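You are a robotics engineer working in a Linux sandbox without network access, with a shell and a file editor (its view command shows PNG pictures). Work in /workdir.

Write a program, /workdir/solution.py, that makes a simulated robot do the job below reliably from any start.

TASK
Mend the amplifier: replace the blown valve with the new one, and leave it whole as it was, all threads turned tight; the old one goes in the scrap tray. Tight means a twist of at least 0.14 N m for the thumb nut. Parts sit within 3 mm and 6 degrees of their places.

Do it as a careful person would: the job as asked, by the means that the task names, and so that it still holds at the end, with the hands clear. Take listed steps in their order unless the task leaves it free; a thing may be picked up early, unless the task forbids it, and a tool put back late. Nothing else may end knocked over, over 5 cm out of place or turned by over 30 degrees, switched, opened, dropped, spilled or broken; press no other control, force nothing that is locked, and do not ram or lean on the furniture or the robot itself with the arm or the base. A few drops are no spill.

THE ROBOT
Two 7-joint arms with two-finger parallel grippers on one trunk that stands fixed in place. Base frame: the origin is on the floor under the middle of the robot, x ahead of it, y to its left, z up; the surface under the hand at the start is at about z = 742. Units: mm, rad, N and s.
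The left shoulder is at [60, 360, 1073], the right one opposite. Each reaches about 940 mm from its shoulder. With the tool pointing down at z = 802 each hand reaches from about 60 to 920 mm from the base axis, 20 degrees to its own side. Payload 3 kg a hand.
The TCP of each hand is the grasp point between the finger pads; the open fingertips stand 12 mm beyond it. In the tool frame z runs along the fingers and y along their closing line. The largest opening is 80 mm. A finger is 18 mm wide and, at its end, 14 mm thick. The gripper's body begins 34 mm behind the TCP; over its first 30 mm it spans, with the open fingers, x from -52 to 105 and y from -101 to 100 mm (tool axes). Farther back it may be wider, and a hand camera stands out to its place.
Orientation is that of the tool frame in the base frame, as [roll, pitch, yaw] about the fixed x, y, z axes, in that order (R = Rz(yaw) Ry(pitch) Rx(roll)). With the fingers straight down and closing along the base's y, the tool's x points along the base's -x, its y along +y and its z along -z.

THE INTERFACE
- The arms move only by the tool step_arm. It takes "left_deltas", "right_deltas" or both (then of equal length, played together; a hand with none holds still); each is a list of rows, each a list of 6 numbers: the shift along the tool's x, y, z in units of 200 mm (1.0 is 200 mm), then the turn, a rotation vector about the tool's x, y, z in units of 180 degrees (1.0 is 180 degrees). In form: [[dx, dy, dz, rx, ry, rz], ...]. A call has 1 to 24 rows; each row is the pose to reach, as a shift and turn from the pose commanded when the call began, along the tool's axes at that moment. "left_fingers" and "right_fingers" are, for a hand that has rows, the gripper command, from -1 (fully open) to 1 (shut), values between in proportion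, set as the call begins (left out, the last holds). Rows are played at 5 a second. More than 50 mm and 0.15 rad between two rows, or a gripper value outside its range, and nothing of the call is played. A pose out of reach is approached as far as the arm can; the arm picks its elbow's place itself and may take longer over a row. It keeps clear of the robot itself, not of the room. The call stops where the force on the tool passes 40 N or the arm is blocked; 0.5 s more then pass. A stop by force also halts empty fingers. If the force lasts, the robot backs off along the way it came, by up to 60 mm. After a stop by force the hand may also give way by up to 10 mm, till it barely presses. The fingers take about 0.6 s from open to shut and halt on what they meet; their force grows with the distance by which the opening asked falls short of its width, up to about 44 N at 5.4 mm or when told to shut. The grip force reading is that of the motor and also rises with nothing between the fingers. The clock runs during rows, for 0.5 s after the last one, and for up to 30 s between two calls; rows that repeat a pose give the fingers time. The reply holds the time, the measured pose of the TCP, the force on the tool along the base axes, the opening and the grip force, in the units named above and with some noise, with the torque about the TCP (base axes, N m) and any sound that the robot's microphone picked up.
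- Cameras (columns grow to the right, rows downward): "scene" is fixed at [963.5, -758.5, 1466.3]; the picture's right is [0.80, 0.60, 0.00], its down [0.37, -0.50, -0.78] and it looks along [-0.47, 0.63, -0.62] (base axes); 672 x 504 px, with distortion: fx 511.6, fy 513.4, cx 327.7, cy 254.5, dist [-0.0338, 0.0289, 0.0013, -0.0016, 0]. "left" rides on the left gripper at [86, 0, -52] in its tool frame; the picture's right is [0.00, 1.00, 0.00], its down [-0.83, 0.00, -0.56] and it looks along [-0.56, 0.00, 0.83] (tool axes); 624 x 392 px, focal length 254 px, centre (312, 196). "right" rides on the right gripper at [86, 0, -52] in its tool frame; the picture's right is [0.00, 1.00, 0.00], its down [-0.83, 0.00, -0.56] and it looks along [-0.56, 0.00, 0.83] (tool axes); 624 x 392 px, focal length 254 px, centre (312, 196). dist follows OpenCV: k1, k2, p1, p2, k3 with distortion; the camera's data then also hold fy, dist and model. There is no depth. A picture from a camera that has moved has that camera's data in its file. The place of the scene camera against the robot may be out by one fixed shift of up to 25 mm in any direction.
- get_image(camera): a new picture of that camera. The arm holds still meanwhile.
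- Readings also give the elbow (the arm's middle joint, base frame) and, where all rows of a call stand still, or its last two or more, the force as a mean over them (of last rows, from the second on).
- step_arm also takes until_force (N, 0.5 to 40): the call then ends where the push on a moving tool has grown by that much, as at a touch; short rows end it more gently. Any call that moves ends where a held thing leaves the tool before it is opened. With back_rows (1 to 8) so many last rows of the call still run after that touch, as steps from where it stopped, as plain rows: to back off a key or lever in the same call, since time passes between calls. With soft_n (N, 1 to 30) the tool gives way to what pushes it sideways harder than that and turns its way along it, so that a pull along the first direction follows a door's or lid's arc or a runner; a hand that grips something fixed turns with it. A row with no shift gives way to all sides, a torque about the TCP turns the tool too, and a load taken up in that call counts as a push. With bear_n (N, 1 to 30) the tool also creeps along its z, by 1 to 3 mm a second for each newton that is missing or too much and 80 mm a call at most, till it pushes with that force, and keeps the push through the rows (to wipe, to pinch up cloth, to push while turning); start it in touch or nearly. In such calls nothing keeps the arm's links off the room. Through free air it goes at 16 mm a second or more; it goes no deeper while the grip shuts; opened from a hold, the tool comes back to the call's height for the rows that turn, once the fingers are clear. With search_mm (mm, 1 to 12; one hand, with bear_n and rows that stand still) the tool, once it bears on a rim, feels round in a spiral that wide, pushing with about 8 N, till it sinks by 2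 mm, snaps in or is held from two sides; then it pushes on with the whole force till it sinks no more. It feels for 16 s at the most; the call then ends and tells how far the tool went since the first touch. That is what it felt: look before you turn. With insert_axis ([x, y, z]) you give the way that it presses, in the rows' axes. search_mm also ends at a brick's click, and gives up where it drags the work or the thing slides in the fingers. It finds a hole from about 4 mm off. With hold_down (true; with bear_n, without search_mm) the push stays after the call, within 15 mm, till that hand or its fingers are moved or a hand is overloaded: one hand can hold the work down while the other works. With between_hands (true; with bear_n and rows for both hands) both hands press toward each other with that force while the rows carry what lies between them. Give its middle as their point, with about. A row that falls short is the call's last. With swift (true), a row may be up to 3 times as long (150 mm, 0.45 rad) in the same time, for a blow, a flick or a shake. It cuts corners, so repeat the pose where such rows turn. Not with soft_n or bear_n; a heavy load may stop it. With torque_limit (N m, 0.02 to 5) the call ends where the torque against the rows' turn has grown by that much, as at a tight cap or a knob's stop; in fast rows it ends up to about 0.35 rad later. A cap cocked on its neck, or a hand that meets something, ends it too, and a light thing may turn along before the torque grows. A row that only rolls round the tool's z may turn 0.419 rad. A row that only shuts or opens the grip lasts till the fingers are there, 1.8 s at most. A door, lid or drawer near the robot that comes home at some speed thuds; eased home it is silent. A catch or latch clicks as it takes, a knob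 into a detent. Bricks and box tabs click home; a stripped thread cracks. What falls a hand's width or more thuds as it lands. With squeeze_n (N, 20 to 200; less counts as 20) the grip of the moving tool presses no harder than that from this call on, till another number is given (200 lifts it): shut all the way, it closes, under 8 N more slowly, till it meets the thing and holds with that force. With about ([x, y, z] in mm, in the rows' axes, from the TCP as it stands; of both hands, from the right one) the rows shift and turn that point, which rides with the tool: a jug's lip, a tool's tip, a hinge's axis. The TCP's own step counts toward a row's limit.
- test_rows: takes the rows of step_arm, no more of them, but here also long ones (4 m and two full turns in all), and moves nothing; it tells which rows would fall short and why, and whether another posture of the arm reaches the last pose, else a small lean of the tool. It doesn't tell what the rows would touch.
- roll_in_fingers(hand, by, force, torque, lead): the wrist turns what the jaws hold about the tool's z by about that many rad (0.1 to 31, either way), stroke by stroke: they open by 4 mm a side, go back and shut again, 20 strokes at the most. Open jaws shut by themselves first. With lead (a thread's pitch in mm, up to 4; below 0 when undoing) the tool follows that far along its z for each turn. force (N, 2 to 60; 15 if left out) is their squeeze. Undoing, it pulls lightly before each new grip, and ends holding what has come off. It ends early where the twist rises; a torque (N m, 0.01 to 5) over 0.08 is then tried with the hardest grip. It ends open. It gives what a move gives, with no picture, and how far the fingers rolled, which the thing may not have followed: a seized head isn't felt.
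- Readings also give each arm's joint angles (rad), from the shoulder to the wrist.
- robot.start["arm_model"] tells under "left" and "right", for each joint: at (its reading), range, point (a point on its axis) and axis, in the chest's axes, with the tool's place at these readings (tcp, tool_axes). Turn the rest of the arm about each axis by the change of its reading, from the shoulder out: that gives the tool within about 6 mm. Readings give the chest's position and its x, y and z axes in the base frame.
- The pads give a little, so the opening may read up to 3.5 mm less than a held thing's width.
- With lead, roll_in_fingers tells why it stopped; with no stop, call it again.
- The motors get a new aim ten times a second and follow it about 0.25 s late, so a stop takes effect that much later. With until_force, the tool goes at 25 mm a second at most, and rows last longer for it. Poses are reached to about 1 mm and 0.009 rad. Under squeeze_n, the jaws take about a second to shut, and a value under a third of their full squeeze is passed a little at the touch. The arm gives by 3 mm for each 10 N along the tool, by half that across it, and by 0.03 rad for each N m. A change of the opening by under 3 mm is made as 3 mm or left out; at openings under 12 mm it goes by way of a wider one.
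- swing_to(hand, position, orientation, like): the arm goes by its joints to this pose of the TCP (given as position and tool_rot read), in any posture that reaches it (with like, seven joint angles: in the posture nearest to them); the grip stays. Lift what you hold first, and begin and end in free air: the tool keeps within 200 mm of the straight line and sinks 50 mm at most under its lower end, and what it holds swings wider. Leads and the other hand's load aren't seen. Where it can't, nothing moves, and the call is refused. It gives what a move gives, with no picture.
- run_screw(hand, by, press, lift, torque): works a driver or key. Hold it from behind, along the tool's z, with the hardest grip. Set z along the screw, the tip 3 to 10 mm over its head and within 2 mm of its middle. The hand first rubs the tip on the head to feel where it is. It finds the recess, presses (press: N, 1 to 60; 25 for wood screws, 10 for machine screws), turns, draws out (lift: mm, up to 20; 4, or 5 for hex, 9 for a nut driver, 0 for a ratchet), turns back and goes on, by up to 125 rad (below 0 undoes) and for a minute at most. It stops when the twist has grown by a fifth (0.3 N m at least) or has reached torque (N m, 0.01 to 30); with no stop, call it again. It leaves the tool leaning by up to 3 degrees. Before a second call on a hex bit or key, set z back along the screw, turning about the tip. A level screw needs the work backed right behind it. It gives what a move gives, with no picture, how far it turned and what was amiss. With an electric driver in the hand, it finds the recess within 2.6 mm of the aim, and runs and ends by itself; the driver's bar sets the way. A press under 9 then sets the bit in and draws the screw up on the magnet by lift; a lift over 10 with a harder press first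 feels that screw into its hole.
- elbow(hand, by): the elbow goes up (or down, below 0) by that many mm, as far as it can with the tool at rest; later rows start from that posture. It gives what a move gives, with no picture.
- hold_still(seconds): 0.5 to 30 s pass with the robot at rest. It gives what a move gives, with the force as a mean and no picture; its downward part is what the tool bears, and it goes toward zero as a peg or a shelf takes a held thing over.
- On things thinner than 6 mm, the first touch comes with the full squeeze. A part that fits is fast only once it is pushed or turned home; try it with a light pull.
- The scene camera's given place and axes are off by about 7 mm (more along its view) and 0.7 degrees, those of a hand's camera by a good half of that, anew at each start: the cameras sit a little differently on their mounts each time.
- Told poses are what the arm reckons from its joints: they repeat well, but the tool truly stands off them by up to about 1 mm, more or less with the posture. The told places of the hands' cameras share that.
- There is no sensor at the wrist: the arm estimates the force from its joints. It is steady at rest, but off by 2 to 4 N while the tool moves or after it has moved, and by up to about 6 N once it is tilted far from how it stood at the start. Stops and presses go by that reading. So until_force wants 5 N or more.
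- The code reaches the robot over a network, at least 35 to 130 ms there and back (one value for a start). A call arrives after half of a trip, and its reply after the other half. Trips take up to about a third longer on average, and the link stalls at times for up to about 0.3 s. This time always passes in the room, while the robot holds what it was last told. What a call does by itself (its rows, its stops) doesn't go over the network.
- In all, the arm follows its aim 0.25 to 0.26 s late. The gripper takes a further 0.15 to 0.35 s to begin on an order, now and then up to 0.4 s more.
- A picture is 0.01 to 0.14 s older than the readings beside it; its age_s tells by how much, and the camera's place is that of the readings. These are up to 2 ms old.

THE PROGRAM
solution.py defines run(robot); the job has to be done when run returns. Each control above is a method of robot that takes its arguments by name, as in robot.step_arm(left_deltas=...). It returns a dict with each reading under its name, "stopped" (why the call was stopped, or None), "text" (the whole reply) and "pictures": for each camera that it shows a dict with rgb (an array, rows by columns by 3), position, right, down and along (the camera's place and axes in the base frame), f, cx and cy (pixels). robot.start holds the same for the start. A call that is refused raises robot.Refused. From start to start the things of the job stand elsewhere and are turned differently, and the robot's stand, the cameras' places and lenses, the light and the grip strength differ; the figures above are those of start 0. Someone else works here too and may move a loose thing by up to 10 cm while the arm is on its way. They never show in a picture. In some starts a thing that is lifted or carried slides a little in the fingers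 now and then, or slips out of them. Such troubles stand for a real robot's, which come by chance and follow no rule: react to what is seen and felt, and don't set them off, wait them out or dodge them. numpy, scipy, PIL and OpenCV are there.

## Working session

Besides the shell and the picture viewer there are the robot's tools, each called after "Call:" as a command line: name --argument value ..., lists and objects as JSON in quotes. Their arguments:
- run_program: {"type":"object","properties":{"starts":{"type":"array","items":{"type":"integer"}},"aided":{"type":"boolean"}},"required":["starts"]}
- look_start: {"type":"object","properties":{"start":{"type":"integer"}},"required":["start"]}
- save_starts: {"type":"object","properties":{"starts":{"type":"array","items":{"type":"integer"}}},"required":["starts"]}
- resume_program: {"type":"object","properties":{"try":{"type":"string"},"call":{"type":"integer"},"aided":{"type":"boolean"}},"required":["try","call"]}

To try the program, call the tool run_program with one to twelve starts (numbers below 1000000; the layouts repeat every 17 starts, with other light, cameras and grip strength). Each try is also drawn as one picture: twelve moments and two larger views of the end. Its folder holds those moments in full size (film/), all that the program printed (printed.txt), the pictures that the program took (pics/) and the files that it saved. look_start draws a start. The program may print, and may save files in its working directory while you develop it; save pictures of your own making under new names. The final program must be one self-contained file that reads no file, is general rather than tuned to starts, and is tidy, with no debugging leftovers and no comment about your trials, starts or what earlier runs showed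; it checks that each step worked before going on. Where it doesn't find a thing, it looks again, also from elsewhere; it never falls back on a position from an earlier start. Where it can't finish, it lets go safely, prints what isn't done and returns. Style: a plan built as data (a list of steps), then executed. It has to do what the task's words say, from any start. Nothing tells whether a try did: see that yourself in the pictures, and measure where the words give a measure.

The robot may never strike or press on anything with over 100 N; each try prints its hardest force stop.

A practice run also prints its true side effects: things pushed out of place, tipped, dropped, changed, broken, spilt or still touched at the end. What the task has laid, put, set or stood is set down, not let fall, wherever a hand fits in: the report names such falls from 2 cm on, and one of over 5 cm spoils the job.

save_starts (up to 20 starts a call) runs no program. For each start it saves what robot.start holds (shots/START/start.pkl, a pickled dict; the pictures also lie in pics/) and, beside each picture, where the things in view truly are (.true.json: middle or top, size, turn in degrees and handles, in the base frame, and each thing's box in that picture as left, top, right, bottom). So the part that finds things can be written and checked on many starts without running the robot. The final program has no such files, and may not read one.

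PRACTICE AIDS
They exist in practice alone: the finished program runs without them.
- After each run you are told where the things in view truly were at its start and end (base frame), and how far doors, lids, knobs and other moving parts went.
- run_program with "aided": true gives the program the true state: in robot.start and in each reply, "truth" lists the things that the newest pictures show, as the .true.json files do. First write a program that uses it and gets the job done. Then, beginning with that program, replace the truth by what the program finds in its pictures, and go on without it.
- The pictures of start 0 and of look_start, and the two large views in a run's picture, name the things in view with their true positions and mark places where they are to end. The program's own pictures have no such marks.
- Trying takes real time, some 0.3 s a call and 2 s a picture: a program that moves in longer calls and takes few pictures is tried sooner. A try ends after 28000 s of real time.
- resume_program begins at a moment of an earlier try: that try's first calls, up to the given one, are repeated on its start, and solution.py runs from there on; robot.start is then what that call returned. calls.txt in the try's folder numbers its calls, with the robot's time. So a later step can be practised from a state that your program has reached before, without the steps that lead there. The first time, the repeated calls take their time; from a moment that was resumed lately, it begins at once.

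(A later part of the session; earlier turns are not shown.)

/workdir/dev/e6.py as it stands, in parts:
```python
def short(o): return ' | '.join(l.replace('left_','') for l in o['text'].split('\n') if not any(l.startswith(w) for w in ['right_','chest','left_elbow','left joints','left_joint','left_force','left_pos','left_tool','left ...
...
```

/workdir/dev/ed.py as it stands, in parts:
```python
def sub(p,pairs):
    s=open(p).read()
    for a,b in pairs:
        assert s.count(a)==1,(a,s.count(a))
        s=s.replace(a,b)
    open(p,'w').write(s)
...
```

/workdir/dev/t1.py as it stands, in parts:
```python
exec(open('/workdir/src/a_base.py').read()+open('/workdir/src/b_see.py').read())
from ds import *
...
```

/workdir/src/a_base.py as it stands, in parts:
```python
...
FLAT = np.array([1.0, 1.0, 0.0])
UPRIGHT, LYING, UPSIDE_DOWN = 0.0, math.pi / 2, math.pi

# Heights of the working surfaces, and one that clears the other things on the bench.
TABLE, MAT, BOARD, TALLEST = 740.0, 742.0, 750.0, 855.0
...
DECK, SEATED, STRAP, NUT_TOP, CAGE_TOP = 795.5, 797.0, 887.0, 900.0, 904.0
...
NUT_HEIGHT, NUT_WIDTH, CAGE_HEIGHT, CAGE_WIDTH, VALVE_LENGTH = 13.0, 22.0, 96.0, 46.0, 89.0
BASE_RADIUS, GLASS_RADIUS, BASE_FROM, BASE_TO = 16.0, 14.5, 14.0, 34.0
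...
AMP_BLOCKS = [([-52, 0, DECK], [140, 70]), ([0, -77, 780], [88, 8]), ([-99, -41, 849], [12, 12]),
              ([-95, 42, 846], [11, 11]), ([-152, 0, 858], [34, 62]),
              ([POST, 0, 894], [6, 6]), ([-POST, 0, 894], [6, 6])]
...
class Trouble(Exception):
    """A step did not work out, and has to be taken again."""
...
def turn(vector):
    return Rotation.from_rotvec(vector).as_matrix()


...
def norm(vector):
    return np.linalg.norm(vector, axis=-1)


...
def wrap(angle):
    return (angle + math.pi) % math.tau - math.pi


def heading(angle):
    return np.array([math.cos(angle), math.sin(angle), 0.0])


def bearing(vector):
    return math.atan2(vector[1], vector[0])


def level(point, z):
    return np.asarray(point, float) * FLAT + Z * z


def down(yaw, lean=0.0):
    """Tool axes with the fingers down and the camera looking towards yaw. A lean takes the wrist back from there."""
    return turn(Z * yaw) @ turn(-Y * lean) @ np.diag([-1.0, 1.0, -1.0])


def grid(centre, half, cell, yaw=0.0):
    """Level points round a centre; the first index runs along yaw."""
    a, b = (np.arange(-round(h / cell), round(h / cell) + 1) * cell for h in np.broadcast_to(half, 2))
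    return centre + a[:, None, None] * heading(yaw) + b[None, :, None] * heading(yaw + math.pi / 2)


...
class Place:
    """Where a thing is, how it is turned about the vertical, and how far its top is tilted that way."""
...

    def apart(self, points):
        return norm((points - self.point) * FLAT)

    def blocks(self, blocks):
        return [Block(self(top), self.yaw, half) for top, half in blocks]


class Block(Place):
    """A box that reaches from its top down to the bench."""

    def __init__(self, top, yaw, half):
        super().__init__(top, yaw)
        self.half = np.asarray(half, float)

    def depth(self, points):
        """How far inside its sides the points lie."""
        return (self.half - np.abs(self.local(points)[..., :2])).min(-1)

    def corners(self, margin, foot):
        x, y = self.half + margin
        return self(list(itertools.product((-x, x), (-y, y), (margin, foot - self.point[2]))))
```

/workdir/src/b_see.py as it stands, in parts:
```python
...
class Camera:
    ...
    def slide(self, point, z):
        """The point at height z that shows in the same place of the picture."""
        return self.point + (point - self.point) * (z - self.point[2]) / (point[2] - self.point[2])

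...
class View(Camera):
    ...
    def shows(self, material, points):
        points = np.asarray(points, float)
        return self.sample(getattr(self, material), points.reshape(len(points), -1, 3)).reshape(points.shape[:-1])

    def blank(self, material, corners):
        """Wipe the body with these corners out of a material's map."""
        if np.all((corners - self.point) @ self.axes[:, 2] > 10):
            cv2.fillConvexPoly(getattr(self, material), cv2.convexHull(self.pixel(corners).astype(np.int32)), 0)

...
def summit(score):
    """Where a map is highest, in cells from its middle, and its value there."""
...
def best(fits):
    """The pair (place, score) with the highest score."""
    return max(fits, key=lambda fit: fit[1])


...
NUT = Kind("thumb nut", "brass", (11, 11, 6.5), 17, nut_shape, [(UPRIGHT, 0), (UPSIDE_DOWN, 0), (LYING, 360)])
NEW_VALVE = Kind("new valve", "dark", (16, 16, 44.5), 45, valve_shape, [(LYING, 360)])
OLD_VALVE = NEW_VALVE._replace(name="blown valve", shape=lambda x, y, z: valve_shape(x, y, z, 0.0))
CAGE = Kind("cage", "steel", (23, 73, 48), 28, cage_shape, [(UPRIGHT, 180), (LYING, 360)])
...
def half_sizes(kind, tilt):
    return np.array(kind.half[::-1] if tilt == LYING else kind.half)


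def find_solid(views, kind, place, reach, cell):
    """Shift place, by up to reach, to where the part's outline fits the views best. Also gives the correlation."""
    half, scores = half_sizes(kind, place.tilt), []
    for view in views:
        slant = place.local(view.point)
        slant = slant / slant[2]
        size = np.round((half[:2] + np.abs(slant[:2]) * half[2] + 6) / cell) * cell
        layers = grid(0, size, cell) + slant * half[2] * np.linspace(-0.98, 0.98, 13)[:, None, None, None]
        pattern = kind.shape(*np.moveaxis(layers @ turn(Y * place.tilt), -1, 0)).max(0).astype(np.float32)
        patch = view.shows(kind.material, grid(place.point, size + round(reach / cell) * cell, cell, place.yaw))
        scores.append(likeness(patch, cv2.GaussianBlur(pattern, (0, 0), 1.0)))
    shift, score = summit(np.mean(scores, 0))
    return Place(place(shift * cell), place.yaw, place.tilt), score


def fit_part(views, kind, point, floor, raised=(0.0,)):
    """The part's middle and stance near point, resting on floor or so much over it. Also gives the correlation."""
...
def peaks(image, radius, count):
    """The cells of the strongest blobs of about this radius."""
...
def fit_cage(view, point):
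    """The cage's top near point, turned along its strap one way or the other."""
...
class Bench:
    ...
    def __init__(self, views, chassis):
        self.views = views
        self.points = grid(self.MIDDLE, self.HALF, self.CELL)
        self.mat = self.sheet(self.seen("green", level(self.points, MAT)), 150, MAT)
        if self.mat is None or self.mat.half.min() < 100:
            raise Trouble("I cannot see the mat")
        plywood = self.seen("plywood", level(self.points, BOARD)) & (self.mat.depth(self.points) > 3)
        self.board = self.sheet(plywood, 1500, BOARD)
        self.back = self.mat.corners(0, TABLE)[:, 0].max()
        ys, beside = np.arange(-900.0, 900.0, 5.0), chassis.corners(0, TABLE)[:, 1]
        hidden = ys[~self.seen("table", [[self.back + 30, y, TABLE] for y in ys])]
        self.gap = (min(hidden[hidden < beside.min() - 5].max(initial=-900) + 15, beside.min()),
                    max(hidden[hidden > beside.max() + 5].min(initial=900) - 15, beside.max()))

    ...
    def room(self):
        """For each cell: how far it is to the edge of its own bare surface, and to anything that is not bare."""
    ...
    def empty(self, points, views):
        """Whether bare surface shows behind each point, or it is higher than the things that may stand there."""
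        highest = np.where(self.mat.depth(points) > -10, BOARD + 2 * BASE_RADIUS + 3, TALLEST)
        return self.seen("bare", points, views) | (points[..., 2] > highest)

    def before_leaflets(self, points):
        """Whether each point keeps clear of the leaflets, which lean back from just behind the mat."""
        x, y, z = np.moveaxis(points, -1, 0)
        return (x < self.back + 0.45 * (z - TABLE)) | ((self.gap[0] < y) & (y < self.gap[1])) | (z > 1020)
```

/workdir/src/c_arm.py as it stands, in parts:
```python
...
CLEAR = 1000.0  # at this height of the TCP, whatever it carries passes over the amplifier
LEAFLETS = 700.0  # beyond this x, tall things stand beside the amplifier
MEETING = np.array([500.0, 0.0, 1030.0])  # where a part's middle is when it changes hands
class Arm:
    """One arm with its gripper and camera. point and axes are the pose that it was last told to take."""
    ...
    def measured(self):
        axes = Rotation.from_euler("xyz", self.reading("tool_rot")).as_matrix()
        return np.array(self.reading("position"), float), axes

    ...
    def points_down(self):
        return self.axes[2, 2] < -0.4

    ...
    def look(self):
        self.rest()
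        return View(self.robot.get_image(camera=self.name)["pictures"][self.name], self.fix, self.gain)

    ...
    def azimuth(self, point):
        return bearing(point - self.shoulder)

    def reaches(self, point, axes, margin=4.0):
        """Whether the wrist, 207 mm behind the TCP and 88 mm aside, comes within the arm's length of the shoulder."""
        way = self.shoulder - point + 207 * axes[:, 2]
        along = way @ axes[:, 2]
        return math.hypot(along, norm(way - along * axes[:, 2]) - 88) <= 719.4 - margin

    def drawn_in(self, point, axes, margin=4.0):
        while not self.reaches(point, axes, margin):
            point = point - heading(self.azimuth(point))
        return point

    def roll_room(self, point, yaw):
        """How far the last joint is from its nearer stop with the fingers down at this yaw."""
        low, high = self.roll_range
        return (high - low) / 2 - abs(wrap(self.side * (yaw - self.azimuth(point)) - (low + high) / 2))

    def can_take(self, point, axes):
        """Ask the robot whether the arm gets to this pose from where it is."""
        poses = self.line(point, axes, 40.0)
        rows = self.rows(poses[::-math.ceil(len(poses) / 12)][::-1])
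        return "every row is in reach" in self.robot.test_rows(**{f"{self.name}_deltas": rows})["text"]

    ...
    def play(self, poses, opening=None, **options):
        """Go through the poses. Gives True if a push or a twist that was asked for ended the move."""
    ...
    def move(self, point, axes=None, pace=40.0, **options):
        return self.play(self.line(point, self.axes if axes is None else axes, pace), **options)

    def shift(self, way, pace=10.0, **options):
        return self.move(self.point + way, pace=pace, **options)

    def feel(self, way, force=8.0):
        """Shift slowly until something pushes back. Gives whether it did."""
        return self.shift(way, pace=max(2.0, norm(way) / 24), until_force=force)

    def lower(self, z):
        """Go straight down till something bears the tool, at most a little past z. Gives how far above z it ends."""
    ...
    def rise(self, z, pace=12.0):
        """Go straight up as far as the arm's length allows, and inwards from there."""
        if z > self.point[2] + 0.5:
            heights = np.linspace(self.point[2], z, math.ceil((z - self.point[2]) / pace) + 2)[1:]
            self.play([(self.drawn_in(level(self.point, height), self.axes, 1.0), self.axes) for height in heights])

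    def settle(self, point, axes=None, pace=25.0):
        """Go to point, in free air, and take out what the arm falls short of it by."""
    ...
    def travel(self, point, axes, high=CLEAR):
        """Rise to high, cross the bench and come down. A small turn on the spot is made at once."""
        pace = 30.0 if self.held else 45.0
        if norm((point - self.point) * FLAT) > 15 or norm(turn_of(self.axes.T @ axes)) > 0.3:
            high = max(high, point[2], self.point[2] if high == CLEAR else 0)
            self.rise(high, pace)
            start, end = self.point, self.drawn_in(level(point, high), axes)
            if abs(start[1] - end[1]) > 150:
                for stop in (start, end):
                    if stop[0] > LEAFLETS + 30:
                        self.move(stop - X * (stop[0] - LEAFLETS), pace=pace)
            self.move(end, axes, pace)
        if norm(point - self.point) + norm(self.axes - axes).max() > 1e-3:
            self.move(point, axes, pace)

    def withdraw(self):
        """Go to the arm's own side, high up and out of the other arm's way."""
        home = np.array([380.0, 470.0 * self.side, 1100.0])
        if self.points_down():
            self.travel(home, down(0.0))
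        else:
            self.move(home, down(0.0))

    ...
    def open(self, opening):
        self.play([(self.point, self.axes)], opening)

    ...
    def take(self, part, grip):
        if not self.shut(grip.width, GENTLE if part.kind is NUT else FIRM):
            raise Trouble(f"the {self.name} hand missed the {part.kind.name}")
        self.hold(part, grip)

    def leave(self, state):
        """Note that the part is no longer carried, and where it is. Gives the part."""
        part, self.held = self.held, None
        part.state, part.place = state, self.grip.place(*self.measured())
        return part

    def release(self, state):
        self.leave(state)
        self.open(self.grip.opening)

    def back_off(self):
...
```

```bash
cd /workdir; rm src/d_job.py; cd dev; python - <<'E'
from ed import *
p='/workdir/src/c_arm.py'
sub(p,[("            high = max(high, point[2], self.point[2] if high == CLEAR else 0)\n","            high = max(high, point[2])\n"),
('''    def release(self, state):
        self.leave(state)
        self.open(self.grip.opening)
''','''    def release(self, state, spare=10):
        self.leave(state)
        self.open(self.grip.width + spare)
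'''),
('''        if self.points_down():
            self.travel(home, down(0.0))
''','''        if self.points_down():
            self.travel(home, down(0.0), home[2])
'''),
])
sub(p,[("self.travel(home, down(0.0), home[2])","self.travel(home, down(0.0))"),
("            high = max(high, point[2])\n            self.rise(high, pace)\n            start, end = self.point, self.drawn_in(level(point, high), axes)\n",
 "            self.rise(high, pace)\n            start, end = self.point, self.drawn_in(level(point, max(high, point[2])), axes)\n")])
p='/workdir/src/a_base.py'
sub(p,[('''        return [Block(self(top), self.yaw, half) for top, half in blocks]
''','''        return [Block(self(top), self.yaw, half, DECK if top[2] > DECK else TABLE) for top, half in blocks]
'''),
('''    """A box that reaches from its top down to the bench."""

    def __init__(self, top, yaw, half):
        super().__init__(top, yaw)
        self.half = np.asarray(half, float)
''','''    """An upright box, given by the middle of its top."""

    def __init__(self, top, yaw, half, foot=TABLE):
        super().__init__(top, yaw)
        self.half, self.foot = np.asarray(half, float), foot
'''),
('''    def corners(self, margin, foot):''','''    def corners(self, margin=0.0):'''),
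("(margin, foot - self.point[2])","(margin, self.foot - self.point[2])"),
("UPRIGHT, LYING, UPSIDE_DOWN = 0.0, math.pi / 2, math.pi\n","UPRIGHT, LYING, UPSIDE_DOWN = 0.0, math.pi / 2, math.pi\nFITTED, HELD, RESTING, LOST = \"fitted\", \"held\", \"resting\", \"lost\"\n"),
('''    def apart(self, points):''','''    def axis(self):
        return self.axes[0] * math.sin(self.tilt) + Z * math.cos(self.tilt)

    def apart(self, points):'''),
])
p='/workdir/src/b_see.py'
sub(p,[("self.mat.corners(0, TABLE)","self.mat.corners()"),("chassis.corners(0, TABLE)","chassis.corners()"),
("    shift, score = summit(np.mean(scores, 0))\n","    shift, score = summit(np.sort(scores, 0)[len(views) // 3:].mean(0))  # something may hide it in one view of three\n")])
E
cat > /workdir/src/d_grips.py <<'E'
# ---------------------------------------------------------------------------------------------------- grips

GENTLE, FIRM, HARDEST = 25, 30, 200
LEANS = np.radians([-42, 30])  # how far the hand can lean either way with its fingertips on the bench
PITCH, THREAD, TIGHT = 1.0, 6.0, 0.15
STROKES = np.radians([(0, 75), (8, 60), (12, 50), (16, 45), (20, 40), (24, 35)])  # lean, half of the stroke


class Grip(namedtuple("Grip", "middle axis width")):
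    """How a part lies in the fingers: its middle and the way to its top, in the tool frame."""

    def crosswise(self):
        return abs(self.axis[2]) < 0.7

    def end(self):
        """1 if the fingers are nearer to the part's top, -1 if to its foot."""
        return -np.sign(self.middle @ self.axis)

    def passable(self):
        """Whether the other end of a valve or of the cage stands out straight, for the other hand to take."""
        return abs(self.axis[2]) > 0.99 or (abs(self.axis[0]) > 0.99 and self.middle[0] < -15)

    def lean(self):
        """The lean of the hand at which the part is upright."""
        return math.atan2(-self.axis[0], -self.axis[2])

    def place(self, point, axes):
        axis = axes @ self.axis
        if abs(axis[2]) < 0.7:
            return Place(point + axes @ self.middle, bearing(axis), LYING)
        return Place(point + axes @ self.middle, bearing(axes[:, 1]))


def rod_width(kind, along):
    return CAGE_WIDTH if kind is CAGE else 2 * (BASE_RADIUS if along < 0 else GLASS_RADIUS)


def end_grip(kind, end=1, crosswise=False):
    """The usual grip on the top (1) or the foot (-1) of a valve or of the cage."""
    if crosswise:
        return Grip(2 * Z - 19 * X, end * X, rod_width(kind, end))
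    return Grip((37 if kind is CAGE else 27) * Z, -end * Z, rod_width(kind, end))


def nut_grip(lean):
    """The grip that has the grooves of the pads on the nut's axis, and the fingertips just above its foot."""
    axis = Z @ down(0.0, lean)
    return Grip(7 * Z - 2 * axis, axis, NUT_WIDTH)


def nut_holds(place, lean):
    """Ways to take a nut, as (point, axes, width, cost). A nut that has fallen over is righted by leaning the hand."""
    yaws = place.yaw + np.radians(range(0, 360, 90 if place.tilt == LYING else 15))
    for yaw, lean in itertools.product(yaws, [lean, *LEANS, *np.radians([-30, -15, 0, 15])]):
        axes = down(yaw, lean)
        if abs(place.axis() @ axes[:, 1]) > 0.7:
            yield place.point - 7 * axes[:, 2], axes, NUT_HEIGHT, 16.0
        else:
            upright = Grip(None, place.axis() @ axes, NUT_WIDTH).lean()
            left_over = abs(upright - np.clip(upright, *LEANS))
            yield place.point + 2 * place.axis() - 7 * axes[:, 2], axes, NUT_WIDTH, 10 * left_over


def rod_holds(kind, place):
    """Ways to take a valve or the cage, as (point, axes, width, cost): from the top if it stands, else crosswise."""
    axis = place.axis()
    if place.tilt == UPRIGHT:
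        grip = end_grip(kind)
        for side in (1, -1):
            yield place.point + Z * grip.middle[2], down(place.yaw + side * math.pi / 2), grip.width, 0.0
        return
    options = ([-30], [1], [0]) if kind is CAGE else ([-28, -24, -19, -12, 8, 19, 24, 29], [1, -1], [0, -0.45, 0.45])
    for along, facing, lean, roll in itertools.product(*options, np.radians(range(-24, 25, 6))):
        ahead = -np.sign(along) * facing * axis
        axes = turn(axis * roll) @ down(bearing(ahead), math.asin(ahead[2]) + lean)
        yield (place.point + axis * along - 2 * axes[:, 2], axes, rod_width(kind, along),
               abs(abs(along) - 19) / 10 + 5 * abs(lean) + 6 * abs(roll))


def fingertips(opening):
    """Points on the ends of the open fingers, in the tool frame."""
    return np.array([[x, side * (opening / 2 + y), z] for x in (-9, 0, 9) for y, z in ((1, 12), (7, 12), (14, 12))
                     for side in (1, -1)])


# Points on the outside of the gripper's body, of its camera and of the wrist, in the tool frame.
HAND = np.array([[x, y, z] for x, z in ((-27, -35), (0, -35), (27, -35), (-33, -95), (33, -95))
                 for y in np.linspace(-102, 102, 13)]
                + [[x, y, z] for x, z in ((-53, -44), (-53, -90), (75, -44), (106, -60)) for y in (-22, 0, 22)]
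                + [radius * heading(k * math.pi / 6) + z * Z for radius, z in ((90, -125), (55, -200))
                   for k in range(12)])


def rest_pose(kind, grip, spot):
    """The pose, at the yaw of spot, in which the part or the fingertips touch the surface at spot."""
    lying = kind is not NUT and grip.crosswise()
    axes = down(spot.yaw, np.clip(wrap(2 * grip.lean() - math.pi) / 2 if lying else grip.lean(), *LEANS))
    point = spot.point + Z * half_sizes(kind, LYING if lying else UPRIGHT)[2] - axes @ grip.middle
    return level(point, max(point[2], spot.point[2] - (fingertips(0) @ axes[2]).min())), axes


class Thread:
    """The strokes that turn the nut on one post. The hand leans where the post is too far away to stand over it."""

    def __init__(self, arm, top):
        self.arm, self.top, self.yaw = arm, top, arm.azimuth(top)
        for self.lean, self.half in STROKES:
            if all(arm.reaches(*self.pose(side * self.half, NUT_TOP + 20 - top[2])) for side in (1, -1)):
                return
        raise Trouble("a thumb nut is out of reach")

    def pose(self, angle, above=0.0):
        axes = down(self.yaw + angle, self.lean)
        return self.top + Z * (above - NUT_HEIGHT / 2) - axes @ nut_grip(self.lean).middle, axes

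    def sweep(self, way, rise=0.0, **options):
        """Swing the hand to an end of the stroke; way is 1 for anticlockwise. Gives whether a twist stopped it."""
        start = wrap(self.arm.yaw() - self.yaw)
        swing = way * self.half - start
        shares = np.linspace(0, 1, math.ceil(abs(swing) / (0.14 if self.lean or options else 0.33)) + 1)
        stopped = self.arm.play([self.pose(start + swing * t, rise * t) for t in shares], **options)
        self.top = self.top + Z * rise
        return stopped

    def shut(self, force):
        if not self.arm.shut(NUT_WIDTH, force):
            raise Trouble("the fingers missed the thumb nut")
        self.centre()

    def centre(self):
        """Follow the nut where it pulls the hand aside, so that the strokes do not shove the amplifier."""
        pulled, across = self.arm.measured()[0] - self.arm.point, self.arm.axes[:, 1]
        self.top = self.top + 0.4 * across * (pulled @ across)

    def stroke(self, way):
        """One stroke with the nut in the fingers, following the pitch. Gives its angle."""
        top = np.clip(self.top[2] + way * PITCH * self.half / math.pi, NUT_TOP, NUT_TOP + 2 * THREAD)
        self.sweep(way, top - self.top[2])
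        self.centre()
        return 2 * self.half

    def go_back(self, way):
        """Let go of the nut and get ready for the next stroke."""
        self.arm.open(34)
        self.sweep(-way)

    def is_free(self):
        """Pull lightly: a nut that is off its thread comes along."""
        arm, before = self.arm, self.arm.measured()[0][2]
        arm.play([(arm.point + Z * 3.5, arm.axes)] * 2)
        free = arm.measured()[0][2] - before > 1.7
        if not free:
            arm.shift(-Z * 3.5)
        return free
E
cat > /workdir/src/e_work.py <<'E'
# ---------------------------------------------------------------------------------------------------- loose parts

class Part:
    """A loose thing. place is where its middle was last seen, left or lost; fitted, its blocks on the amplifier."""

    def __init__(self, kind, state=LOST, fitted=()):
        self.kind, self.state, self.fitted = kind, state, fitted
        self.place = None

    def block(self):
        half = half_sizes(self.kind, self.place.tilt)
        return Block(self.place(Z * half[2]), self.place.yaw, half[:2])


class Nut(Part):
    """The thumb nut of one post; turns is how far it is from tight."""

    def __init__(self, post):
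        super().__init__(NUT, FITTED, [(post + Z * NUT_TOP, NUT.half[:2])])
        self.post, self.turns = post, 0.0


Hold = namedtuple("Hold", "cost arm point axes grip")


class Workplace:
    """What is known of the bench, and the ways to find, take, hand over and put down any loose part on it."""

    def __init__(self, robot):
        self.left, self.right = Arm(robot, "left"), Arm(robot, "right")
        self.arm = None  # the arm that works at the amplifier
        self.bench = self.amp = None
        self.parts = []
        self.bad_holds, self.bad_spots = [], []

    def partner(self, arm):
        return self.right if arm is self.left else self.left

    def holder(self):
        return next((arm for arm in (self.left, self.right) if arm.held), None)

    def use(self, arm):
        """Make room for arm, and have it point down."""
        self.partner(arm).withdraw()
        if not arm.points_down():
            arm.move(*self.meeting_pose(arm, end_grip(NEW_VALVE)))
            arm.move(level(MEETING + Y * arm.side * 100, 1080), down(0.0))
        return arm

    # -- room

    def blocks(self):
        """All that is known to stand on the bench, the amplifier's chassis first."""
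        fitted = [block for part in self.parts if part.state == FITTED for block in part.fitted]
        return self.amp.blocks(AMP_BLOCKS + fitted) + [part.block() for part in self.parts if part.state == RESTING]

    def floor(self, points, margin=0.0):
        """The height of the bench, or of what is known to stand on it, at these points."""
        tops = [np.where(block.depth(points) > -margin, block.point[2], 0) for block in self.blocks()]
        return np.max(tops + [self.bench.height(points)], 0)

    def is_clear(self, points, margin):
        return np.all((points[..., 2] > self.floor(points, margin)) & self.bench.before_leaflets(points))

    def doubts(self, points, views):
        """How many of the points the views do not show to be in free air."""
        return np.sum(~self.bench.empty(points, views) & (self.floor(points) == self.bench.height(points)))

    # -- finding a part

    def arm_for(self, point):
        return min((self.left, self.right), key=lambda arm: norm(point - arm.shoulder) - 80 * (arm is self.arm))

    def view_of(self, point, aside, heights, arm=None):
        """A picture of point from the first of these heights at which the hand has room."""
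        arm = self.use(arm or self.arm_for(point))
        axes = down(arm.azimuth(point) + aside)
        for z in heights:
            stand = level(point + axes[:, 0] * (0.6 * (z + 52 - point[2]) - 86), z)
            stand = arm.drawn_in(np.maximum(stand, [280, -800, 0]), axes)
            if self.is_clear(stand + np.r_[HAND, fingertips(40)] @ axes.T - 20 * Z, 20):
                break
        arm.travel(stand, axes)
        return arm.look()

    def sightings(self, view, kind):
        """Places in a view where such a part may be, with their scores. What is new since the start counts more."""
        view, cell = copy.deepcopy(view), 3.0
        for block in self.blocks()[kind is not CAGE:]:
            view.blank(kind.material, block.corners(4))
        height = half_sizes(kind, kind.stances[0][0])[2]
        points = grid(level(view.point + view.axes[:, 2] * 250, MAT + height), 480, cell)
        seen = view.shows(kind.material, points) * self.bench.before_leaflets(points) * (points[..., 0] > 270)
        found = []
        for peak in peaks(seen.astype(np.float32), min(kind.room * 0.6, 40) / cell, 8):
            ray = np.array([view.slide(points[peak], z) for z in np.arange(NUT_TOP + height, TABLE, -2)])
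            point = ray[np.argmax(ray[:, 2] <= self.floor(ray) + height)]
            place, score = fit_part([view], kind, point, self.floor(point))
            if score > 0.45:
                found.append((place, score + 0.25 * self.bench.seen("bare", place.point[None])[0]))
        return sorted(found, key=lambda fit: -fit[1])

    def guesses(self, part, arm):
        """Where a lost part may be: from pictures round its last place, and then of the whole bench."""
        last = level((part.place or self.bench.mat).point, TABLE)
        rest = sorted(([x, y, TABLE] for x in (430, 680) for y in range(-600, 601, 300)), key=lambda p: norm(p - last))
        for group in [[(last, aside) for aside in (0.0, -1.2, 1.2)]] + [[(np.array(point), 0.0)] for point in rest]:
            views = [self.view_of(point, aside, [1080], arm) for point, aside in group]
            found = [fit for view in views for fit in self.sightings(view, part.kind)]
            yield from (place for place, _ in sorted(found, key=lambda fit: -fit[1])[:4])

    def examine(self, part, guess, raised, arm):
        """Look at a place from three sides. If the part is there, note how it rests and give the views."""
        point = level(guess.point, self.floor(guess.point) + half_sizes(part.kind, guess.tilt)[2] * 2)
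        views = [self.view_of(point, aside, [880, 930, CLEAR, 1060], arm) for aside in (-1.2, 0.0, 1.2)]
        place, score = fit_part(views, part.kind, point, self.floor(point), raised)
        if part.kind is CAGE:
            top, match = best(fit_cage(view, level(point, self.floor(point) + CAGE_HEIGHT)) for view in views)
            if match > 0.7:
                place, score = Place(top(-Z * CAGE_HEIGHT / 2), top.yaw + math.pi / 2), match
            elif place.tilt == UPRIGHT:
                return None
        if score < 0.6:
            return None
        part.place = self.bench.lay(place) if part.kind in (NEW_VALVE, OLD_VALVE) else place
        return views

    def find(self, part, arm=None):
        """Find a part, where it was left or else anywhere on the bench. Gives close views of it."""
        left_there, part.state, tried = part.state == RESTING, LOST, []
        views = self.examine(part, part.place, [0], arm) if left_there else None
        guesses = self.guesses(part, arm)
        while not views:
            guess = next((guess for guess in guesses if all(guess.apart(point) > 15 for point in tried)), None)
            if guess is None:
                raise Trouble(f"I cannot find the {part.kind.name}")
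            tried.append(guess.point)
            views = self.examine(part, guess, [0, 4, 8, 14, 22], arm)
        return views

    # -- taking a part

    def rate(self, part, hold, views, suits):
        """The arms that can take a hold without meeting anything known, each with what speaks against it."""
        point, axes, width, cost = hold
        tips, place = fingertips(width + 16) @ axes.T, part.place
        support = place.point[2] - half_sizes(part.kind, place.tilt)[2]
        lift = max(0.0, (np.maximum(self.floor(point + tips, 2), support) + 1.5 - (point + tips)[:, 2]).max())
        point = point + Z * lift
        outline = point + np.r_[tips, HAND @ axes.T]
        if lift > 7.5 or not self.is_clear(np.r_[outline, outline - 25 * axes[:, 2]], 2):
            return
        grip = Grip((place.point - point) @ axes, place.axis() @ axes, width)
        cost += 0.3 * lift + self.doubts(point + tips - 5 * axes[:, 2], views) + self.doubts(outline[len(tips):], views)
        cost += 10 * sum(norm(point - bad.point) < 4 and norm(axes - bad.axes).max() < 0.15 for bad in self.bad_holds)
        for arm in (self.left, self.right):
            yaw = bearing(axes[:, 1]) - math.pi / 2
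            if arm.reaches(point, axes) and arm.roll_room(point, yaw) > 0.1:
                strain = norm(point - arm.shoulder) / 400 + 0.3 * abs(wrap(yaw - arm.azimuth(point)))
                yield Hold(cost + strain + 8 * (not suits(arm, grip)), arm, point, axes, grip)

    def pick(self, part, holds, views, suits):
        """Take the part up by the hold that suits best and leaves the hand the most room."""
        rated = sorted((rated for hold in holds for rated in self.rate(part, hold, views, suits)), key=lambda h: h.cost)
        hold = next((hold for hold in rated[:40] if hold.arm.can_take(hold.point, hold.axes)), None)
        if hold is None:
            raise Trouble(f"the hand has no room beside the {part.kind.name}")
        self.bad_holds.append(hold)
        self.grasp(self.use(hold.arm), part, hold.point, hold.axes, hold.grip)
        self.bad_holds.pop()
        hold.arm.rise(hold.point[2] + 30, 6.0)

    def grasp(self, arm, part, point, axes, grip):
        """Come down on a part by feel, and shut the fingers on it."""
        arm.open(grip.width + 16)
        near = point - 25 * axes[:, 2]
        arm.travel(arm.drawn_in(level(near, max(near[2] + 20, TALLEST + 20)), axes, 1.0), axes)
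        if not arm.feel(near + 20 * Z - arm.point):
            arm.settle(arm.point)
            _ = arm.feel(-20 * Z) or arm.feel(25 * axes[:, 2])
        if norm(arm.measured()[0] - point) > 5:
            raise Trouble(f"the fingers met something on their way to the {part.kind.name}")
        arm.take(part, grip)

    def fetch(self, part, take_up, suits):
        """Get the part into a grip that suits. Where it lies badly for that, move it to a bare spot first."""
        for _ in range(8):
            if not self.holder():
                take_up()
            if suits(self.holder(), self.holder().grip):
                return
            self.put_aside()
        raise Trouble(f"I cannot get a good grip on the {part.kind.name}")

    # -- putting a part down

    def has_room(self, arm, spot):
        """Whether the hand and the part have room where the part rests on spot."""
        kind, grip = arm.held.kind, arm.grip
        point, axes = rest_pose(kind, grip, spot)
        place = grip.place(point, axes)
        x, y, z = half_sizes(kind, place.tilt)
        outline = np.r_[point + np.r_[fingertips(grip.width + 16) - 5 * Z, HAND] @ axes.T,
                        place(list(itertools.product((-x - 8, x + 8), (-y - 8, 0, y + 8), [z / 2])))]
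        return (min(arm.roll_room(point, spot.yaw), arm.roll_room(point, spot.yaw + math.pi)) > 0.25
                and arm.reaches(point, axes) and self.is_clear(outline, 10)
                and self.doubts(outline, self.bench.views) == 0)

    def parking(self, arm, near):
        """A bare spot for what arm holds, near this place and away from the other parts; its yaw is the hand's."""
        kind, points = arm.held.kind, self.bench.points[::3, ::3]
        even, bare = (room[::3, ::3] - kind.room for room in self.bench.room())
        cost = near.apart(points) + 8 * np.maximum(15 - even, 0) + 4 * np.maximum(40 - bare, 0)
        usable = (even >= 0) & (bare >= 12) & (points[..., 0] > 300) & (points[..., 0] < LEAFLETS - 30)
        for user in (arm, self.arm if kind in (NUT, CAGE) else arm):
            usable &= norm((points - user.shoulder) * FLAT) < 770
        for spot in self.bad_spots:
            usable &= spot.apart(points) > 2 * kind.room
        for other in self.parts:
            if other.state == RESTING:
                gap, kinds = other.place.apart(points) - kind.room - other.kind.room, (kind, other.kind)
                wanted = 230 if CAGE in kinds and NUT not in kinds else 50  # the cage stands in the hand's way
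                usable &= gap > 20
                cost += 3 * np.maximum(wanted - gap, 0) + 10 * np.maximum(wanted / 2 - gap, 0)
        for point in points[usable][np.argsort(cost[usable])]:
            for aside in np.radians([0, -30, 30, -60, 60, -90, 90]):
                spot = Place(level(point, self.bench.height(point)), arm.azimuth(point) + aside)
                if self.has_room(arm, spot):
                    return spot
        raise Trouble(f"I see no bare spot for the {kind.name}")

    def carrying_height(self, arm):
        """The height of the TCP at which what arm holds just clears all that is round the hand and on the bench."""
        below = arm.point[2] - arm.grip.place(arm.point, arm.axes).point[2] + arm.held.kind.half[2]
        return max(arm.point[2], (NUT_TOP + 5 if arm.held.kind is NUT else TALLEST) + below)

    def set_down(self, arm, spot, high=CLEAR):
        point, axes = rest_pose(arm.held.kind, arm.grip, spot)
        arm.travel(point + Z * 32, axes, high)
        if arm.lower(point[2]) > 9:
            self.bad_spots.append(spot)
            raise Trouble(f"the {arm.held.kind.name} met something before it was down")
        arm.release(RESTING)
        arm.rise(point[2] + 60)

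    def put_aside(self, high=CLEAR):
        """Put what is held on a bare spot nearby: the cage standing, a valve lying."""
        arm = self.holder()
        if arm.held.kind is not NUT and arm.grip.crosswise() == (arm.held.kind is CAGE):
            arm = self.hand_over(not arm.grip.crosswise())
        self.set_down(self.use(arm), self.parking(arm, Place(arm.point)), high)

    # -- handing a part over

    def meeting_pose(self, arm, grip, roll=0.0, back=0.0):
        """The pose that has the part at the meeting place, its free end towards the other arm; or back mm short."""
        if grip.crosswise():
            axes = down(-arm.side * math.pi / 2)
        else:
            axes = np.array([-X, -Z * arm.side, -Y * arm.side]).T @ turn(Z * roll)
        return MEETING - axes @ (grip.middle + Z * back), axes

    def come_to_meeting(self, arm, grip, roll=0.0, back=0.0):
        point, axes = self.meeting_pose(arm, grip, roll, back)
        aside = level(MEETING + Y * arm.side * 220, max(point[2], 1060))
        straight = self.meeting_pose(arm, end_grip(NEW_VALVE))[1]
        if arm.points_down() and not (grip.crosswise() and norm((arm.point - point) * FLAT) < 10):
            arm.travel(aside, axes if grip.crosswise() else down(0.0))
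            arm.move(aside, axes if grip.crosswise() else straight)
        elif grip.crosswise() and not arm.points_down():
            for turned in (straight, down(0.0), axes):
                arm.move(aside, turned)
        if grip.crosswise():
            arm.move(level(point, aside[2]))
        arm.settle(point, axes, 40.0)

    def hand_over(self, crosswise=False, giver_roll=0.0, taker_roll=0.0):
        """The other hand takes the free end of the valve or of the cage. Gives that arm."""
        giver = self.holder()
        part, taker = giver.held, self.partner(giver)
        grip = end_grip(part.kind, -giver.grip.end(), crosswise)
        self.come_to_meeting(giver, giver.grip, giver_roll)
        taker.open(min(grip.width + 24, 62))
        self.come_to_meeting(taker, grip, taker_roll, 70.0)
        giver.rest()
        if taker.feel(70 * taker.axes[:, 2]):
            raise Trouble(f"the fingers met the {part.kind.name} on their way round it")
        taker.take(part, grip)
        giver.release(HELD, 18)
        giver.shift(-70 * giver.axes[:, 2], 20.0)
        return taker

    def bring_to(self, arm, crosswise):
        """Hand the valve over till arm has it this way."""
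        while not (arm.held and arm.grip.crosswise() == crosswise):
            self.hand_over(crosswise and not arm.held)
E
```

```text
(no output)
```

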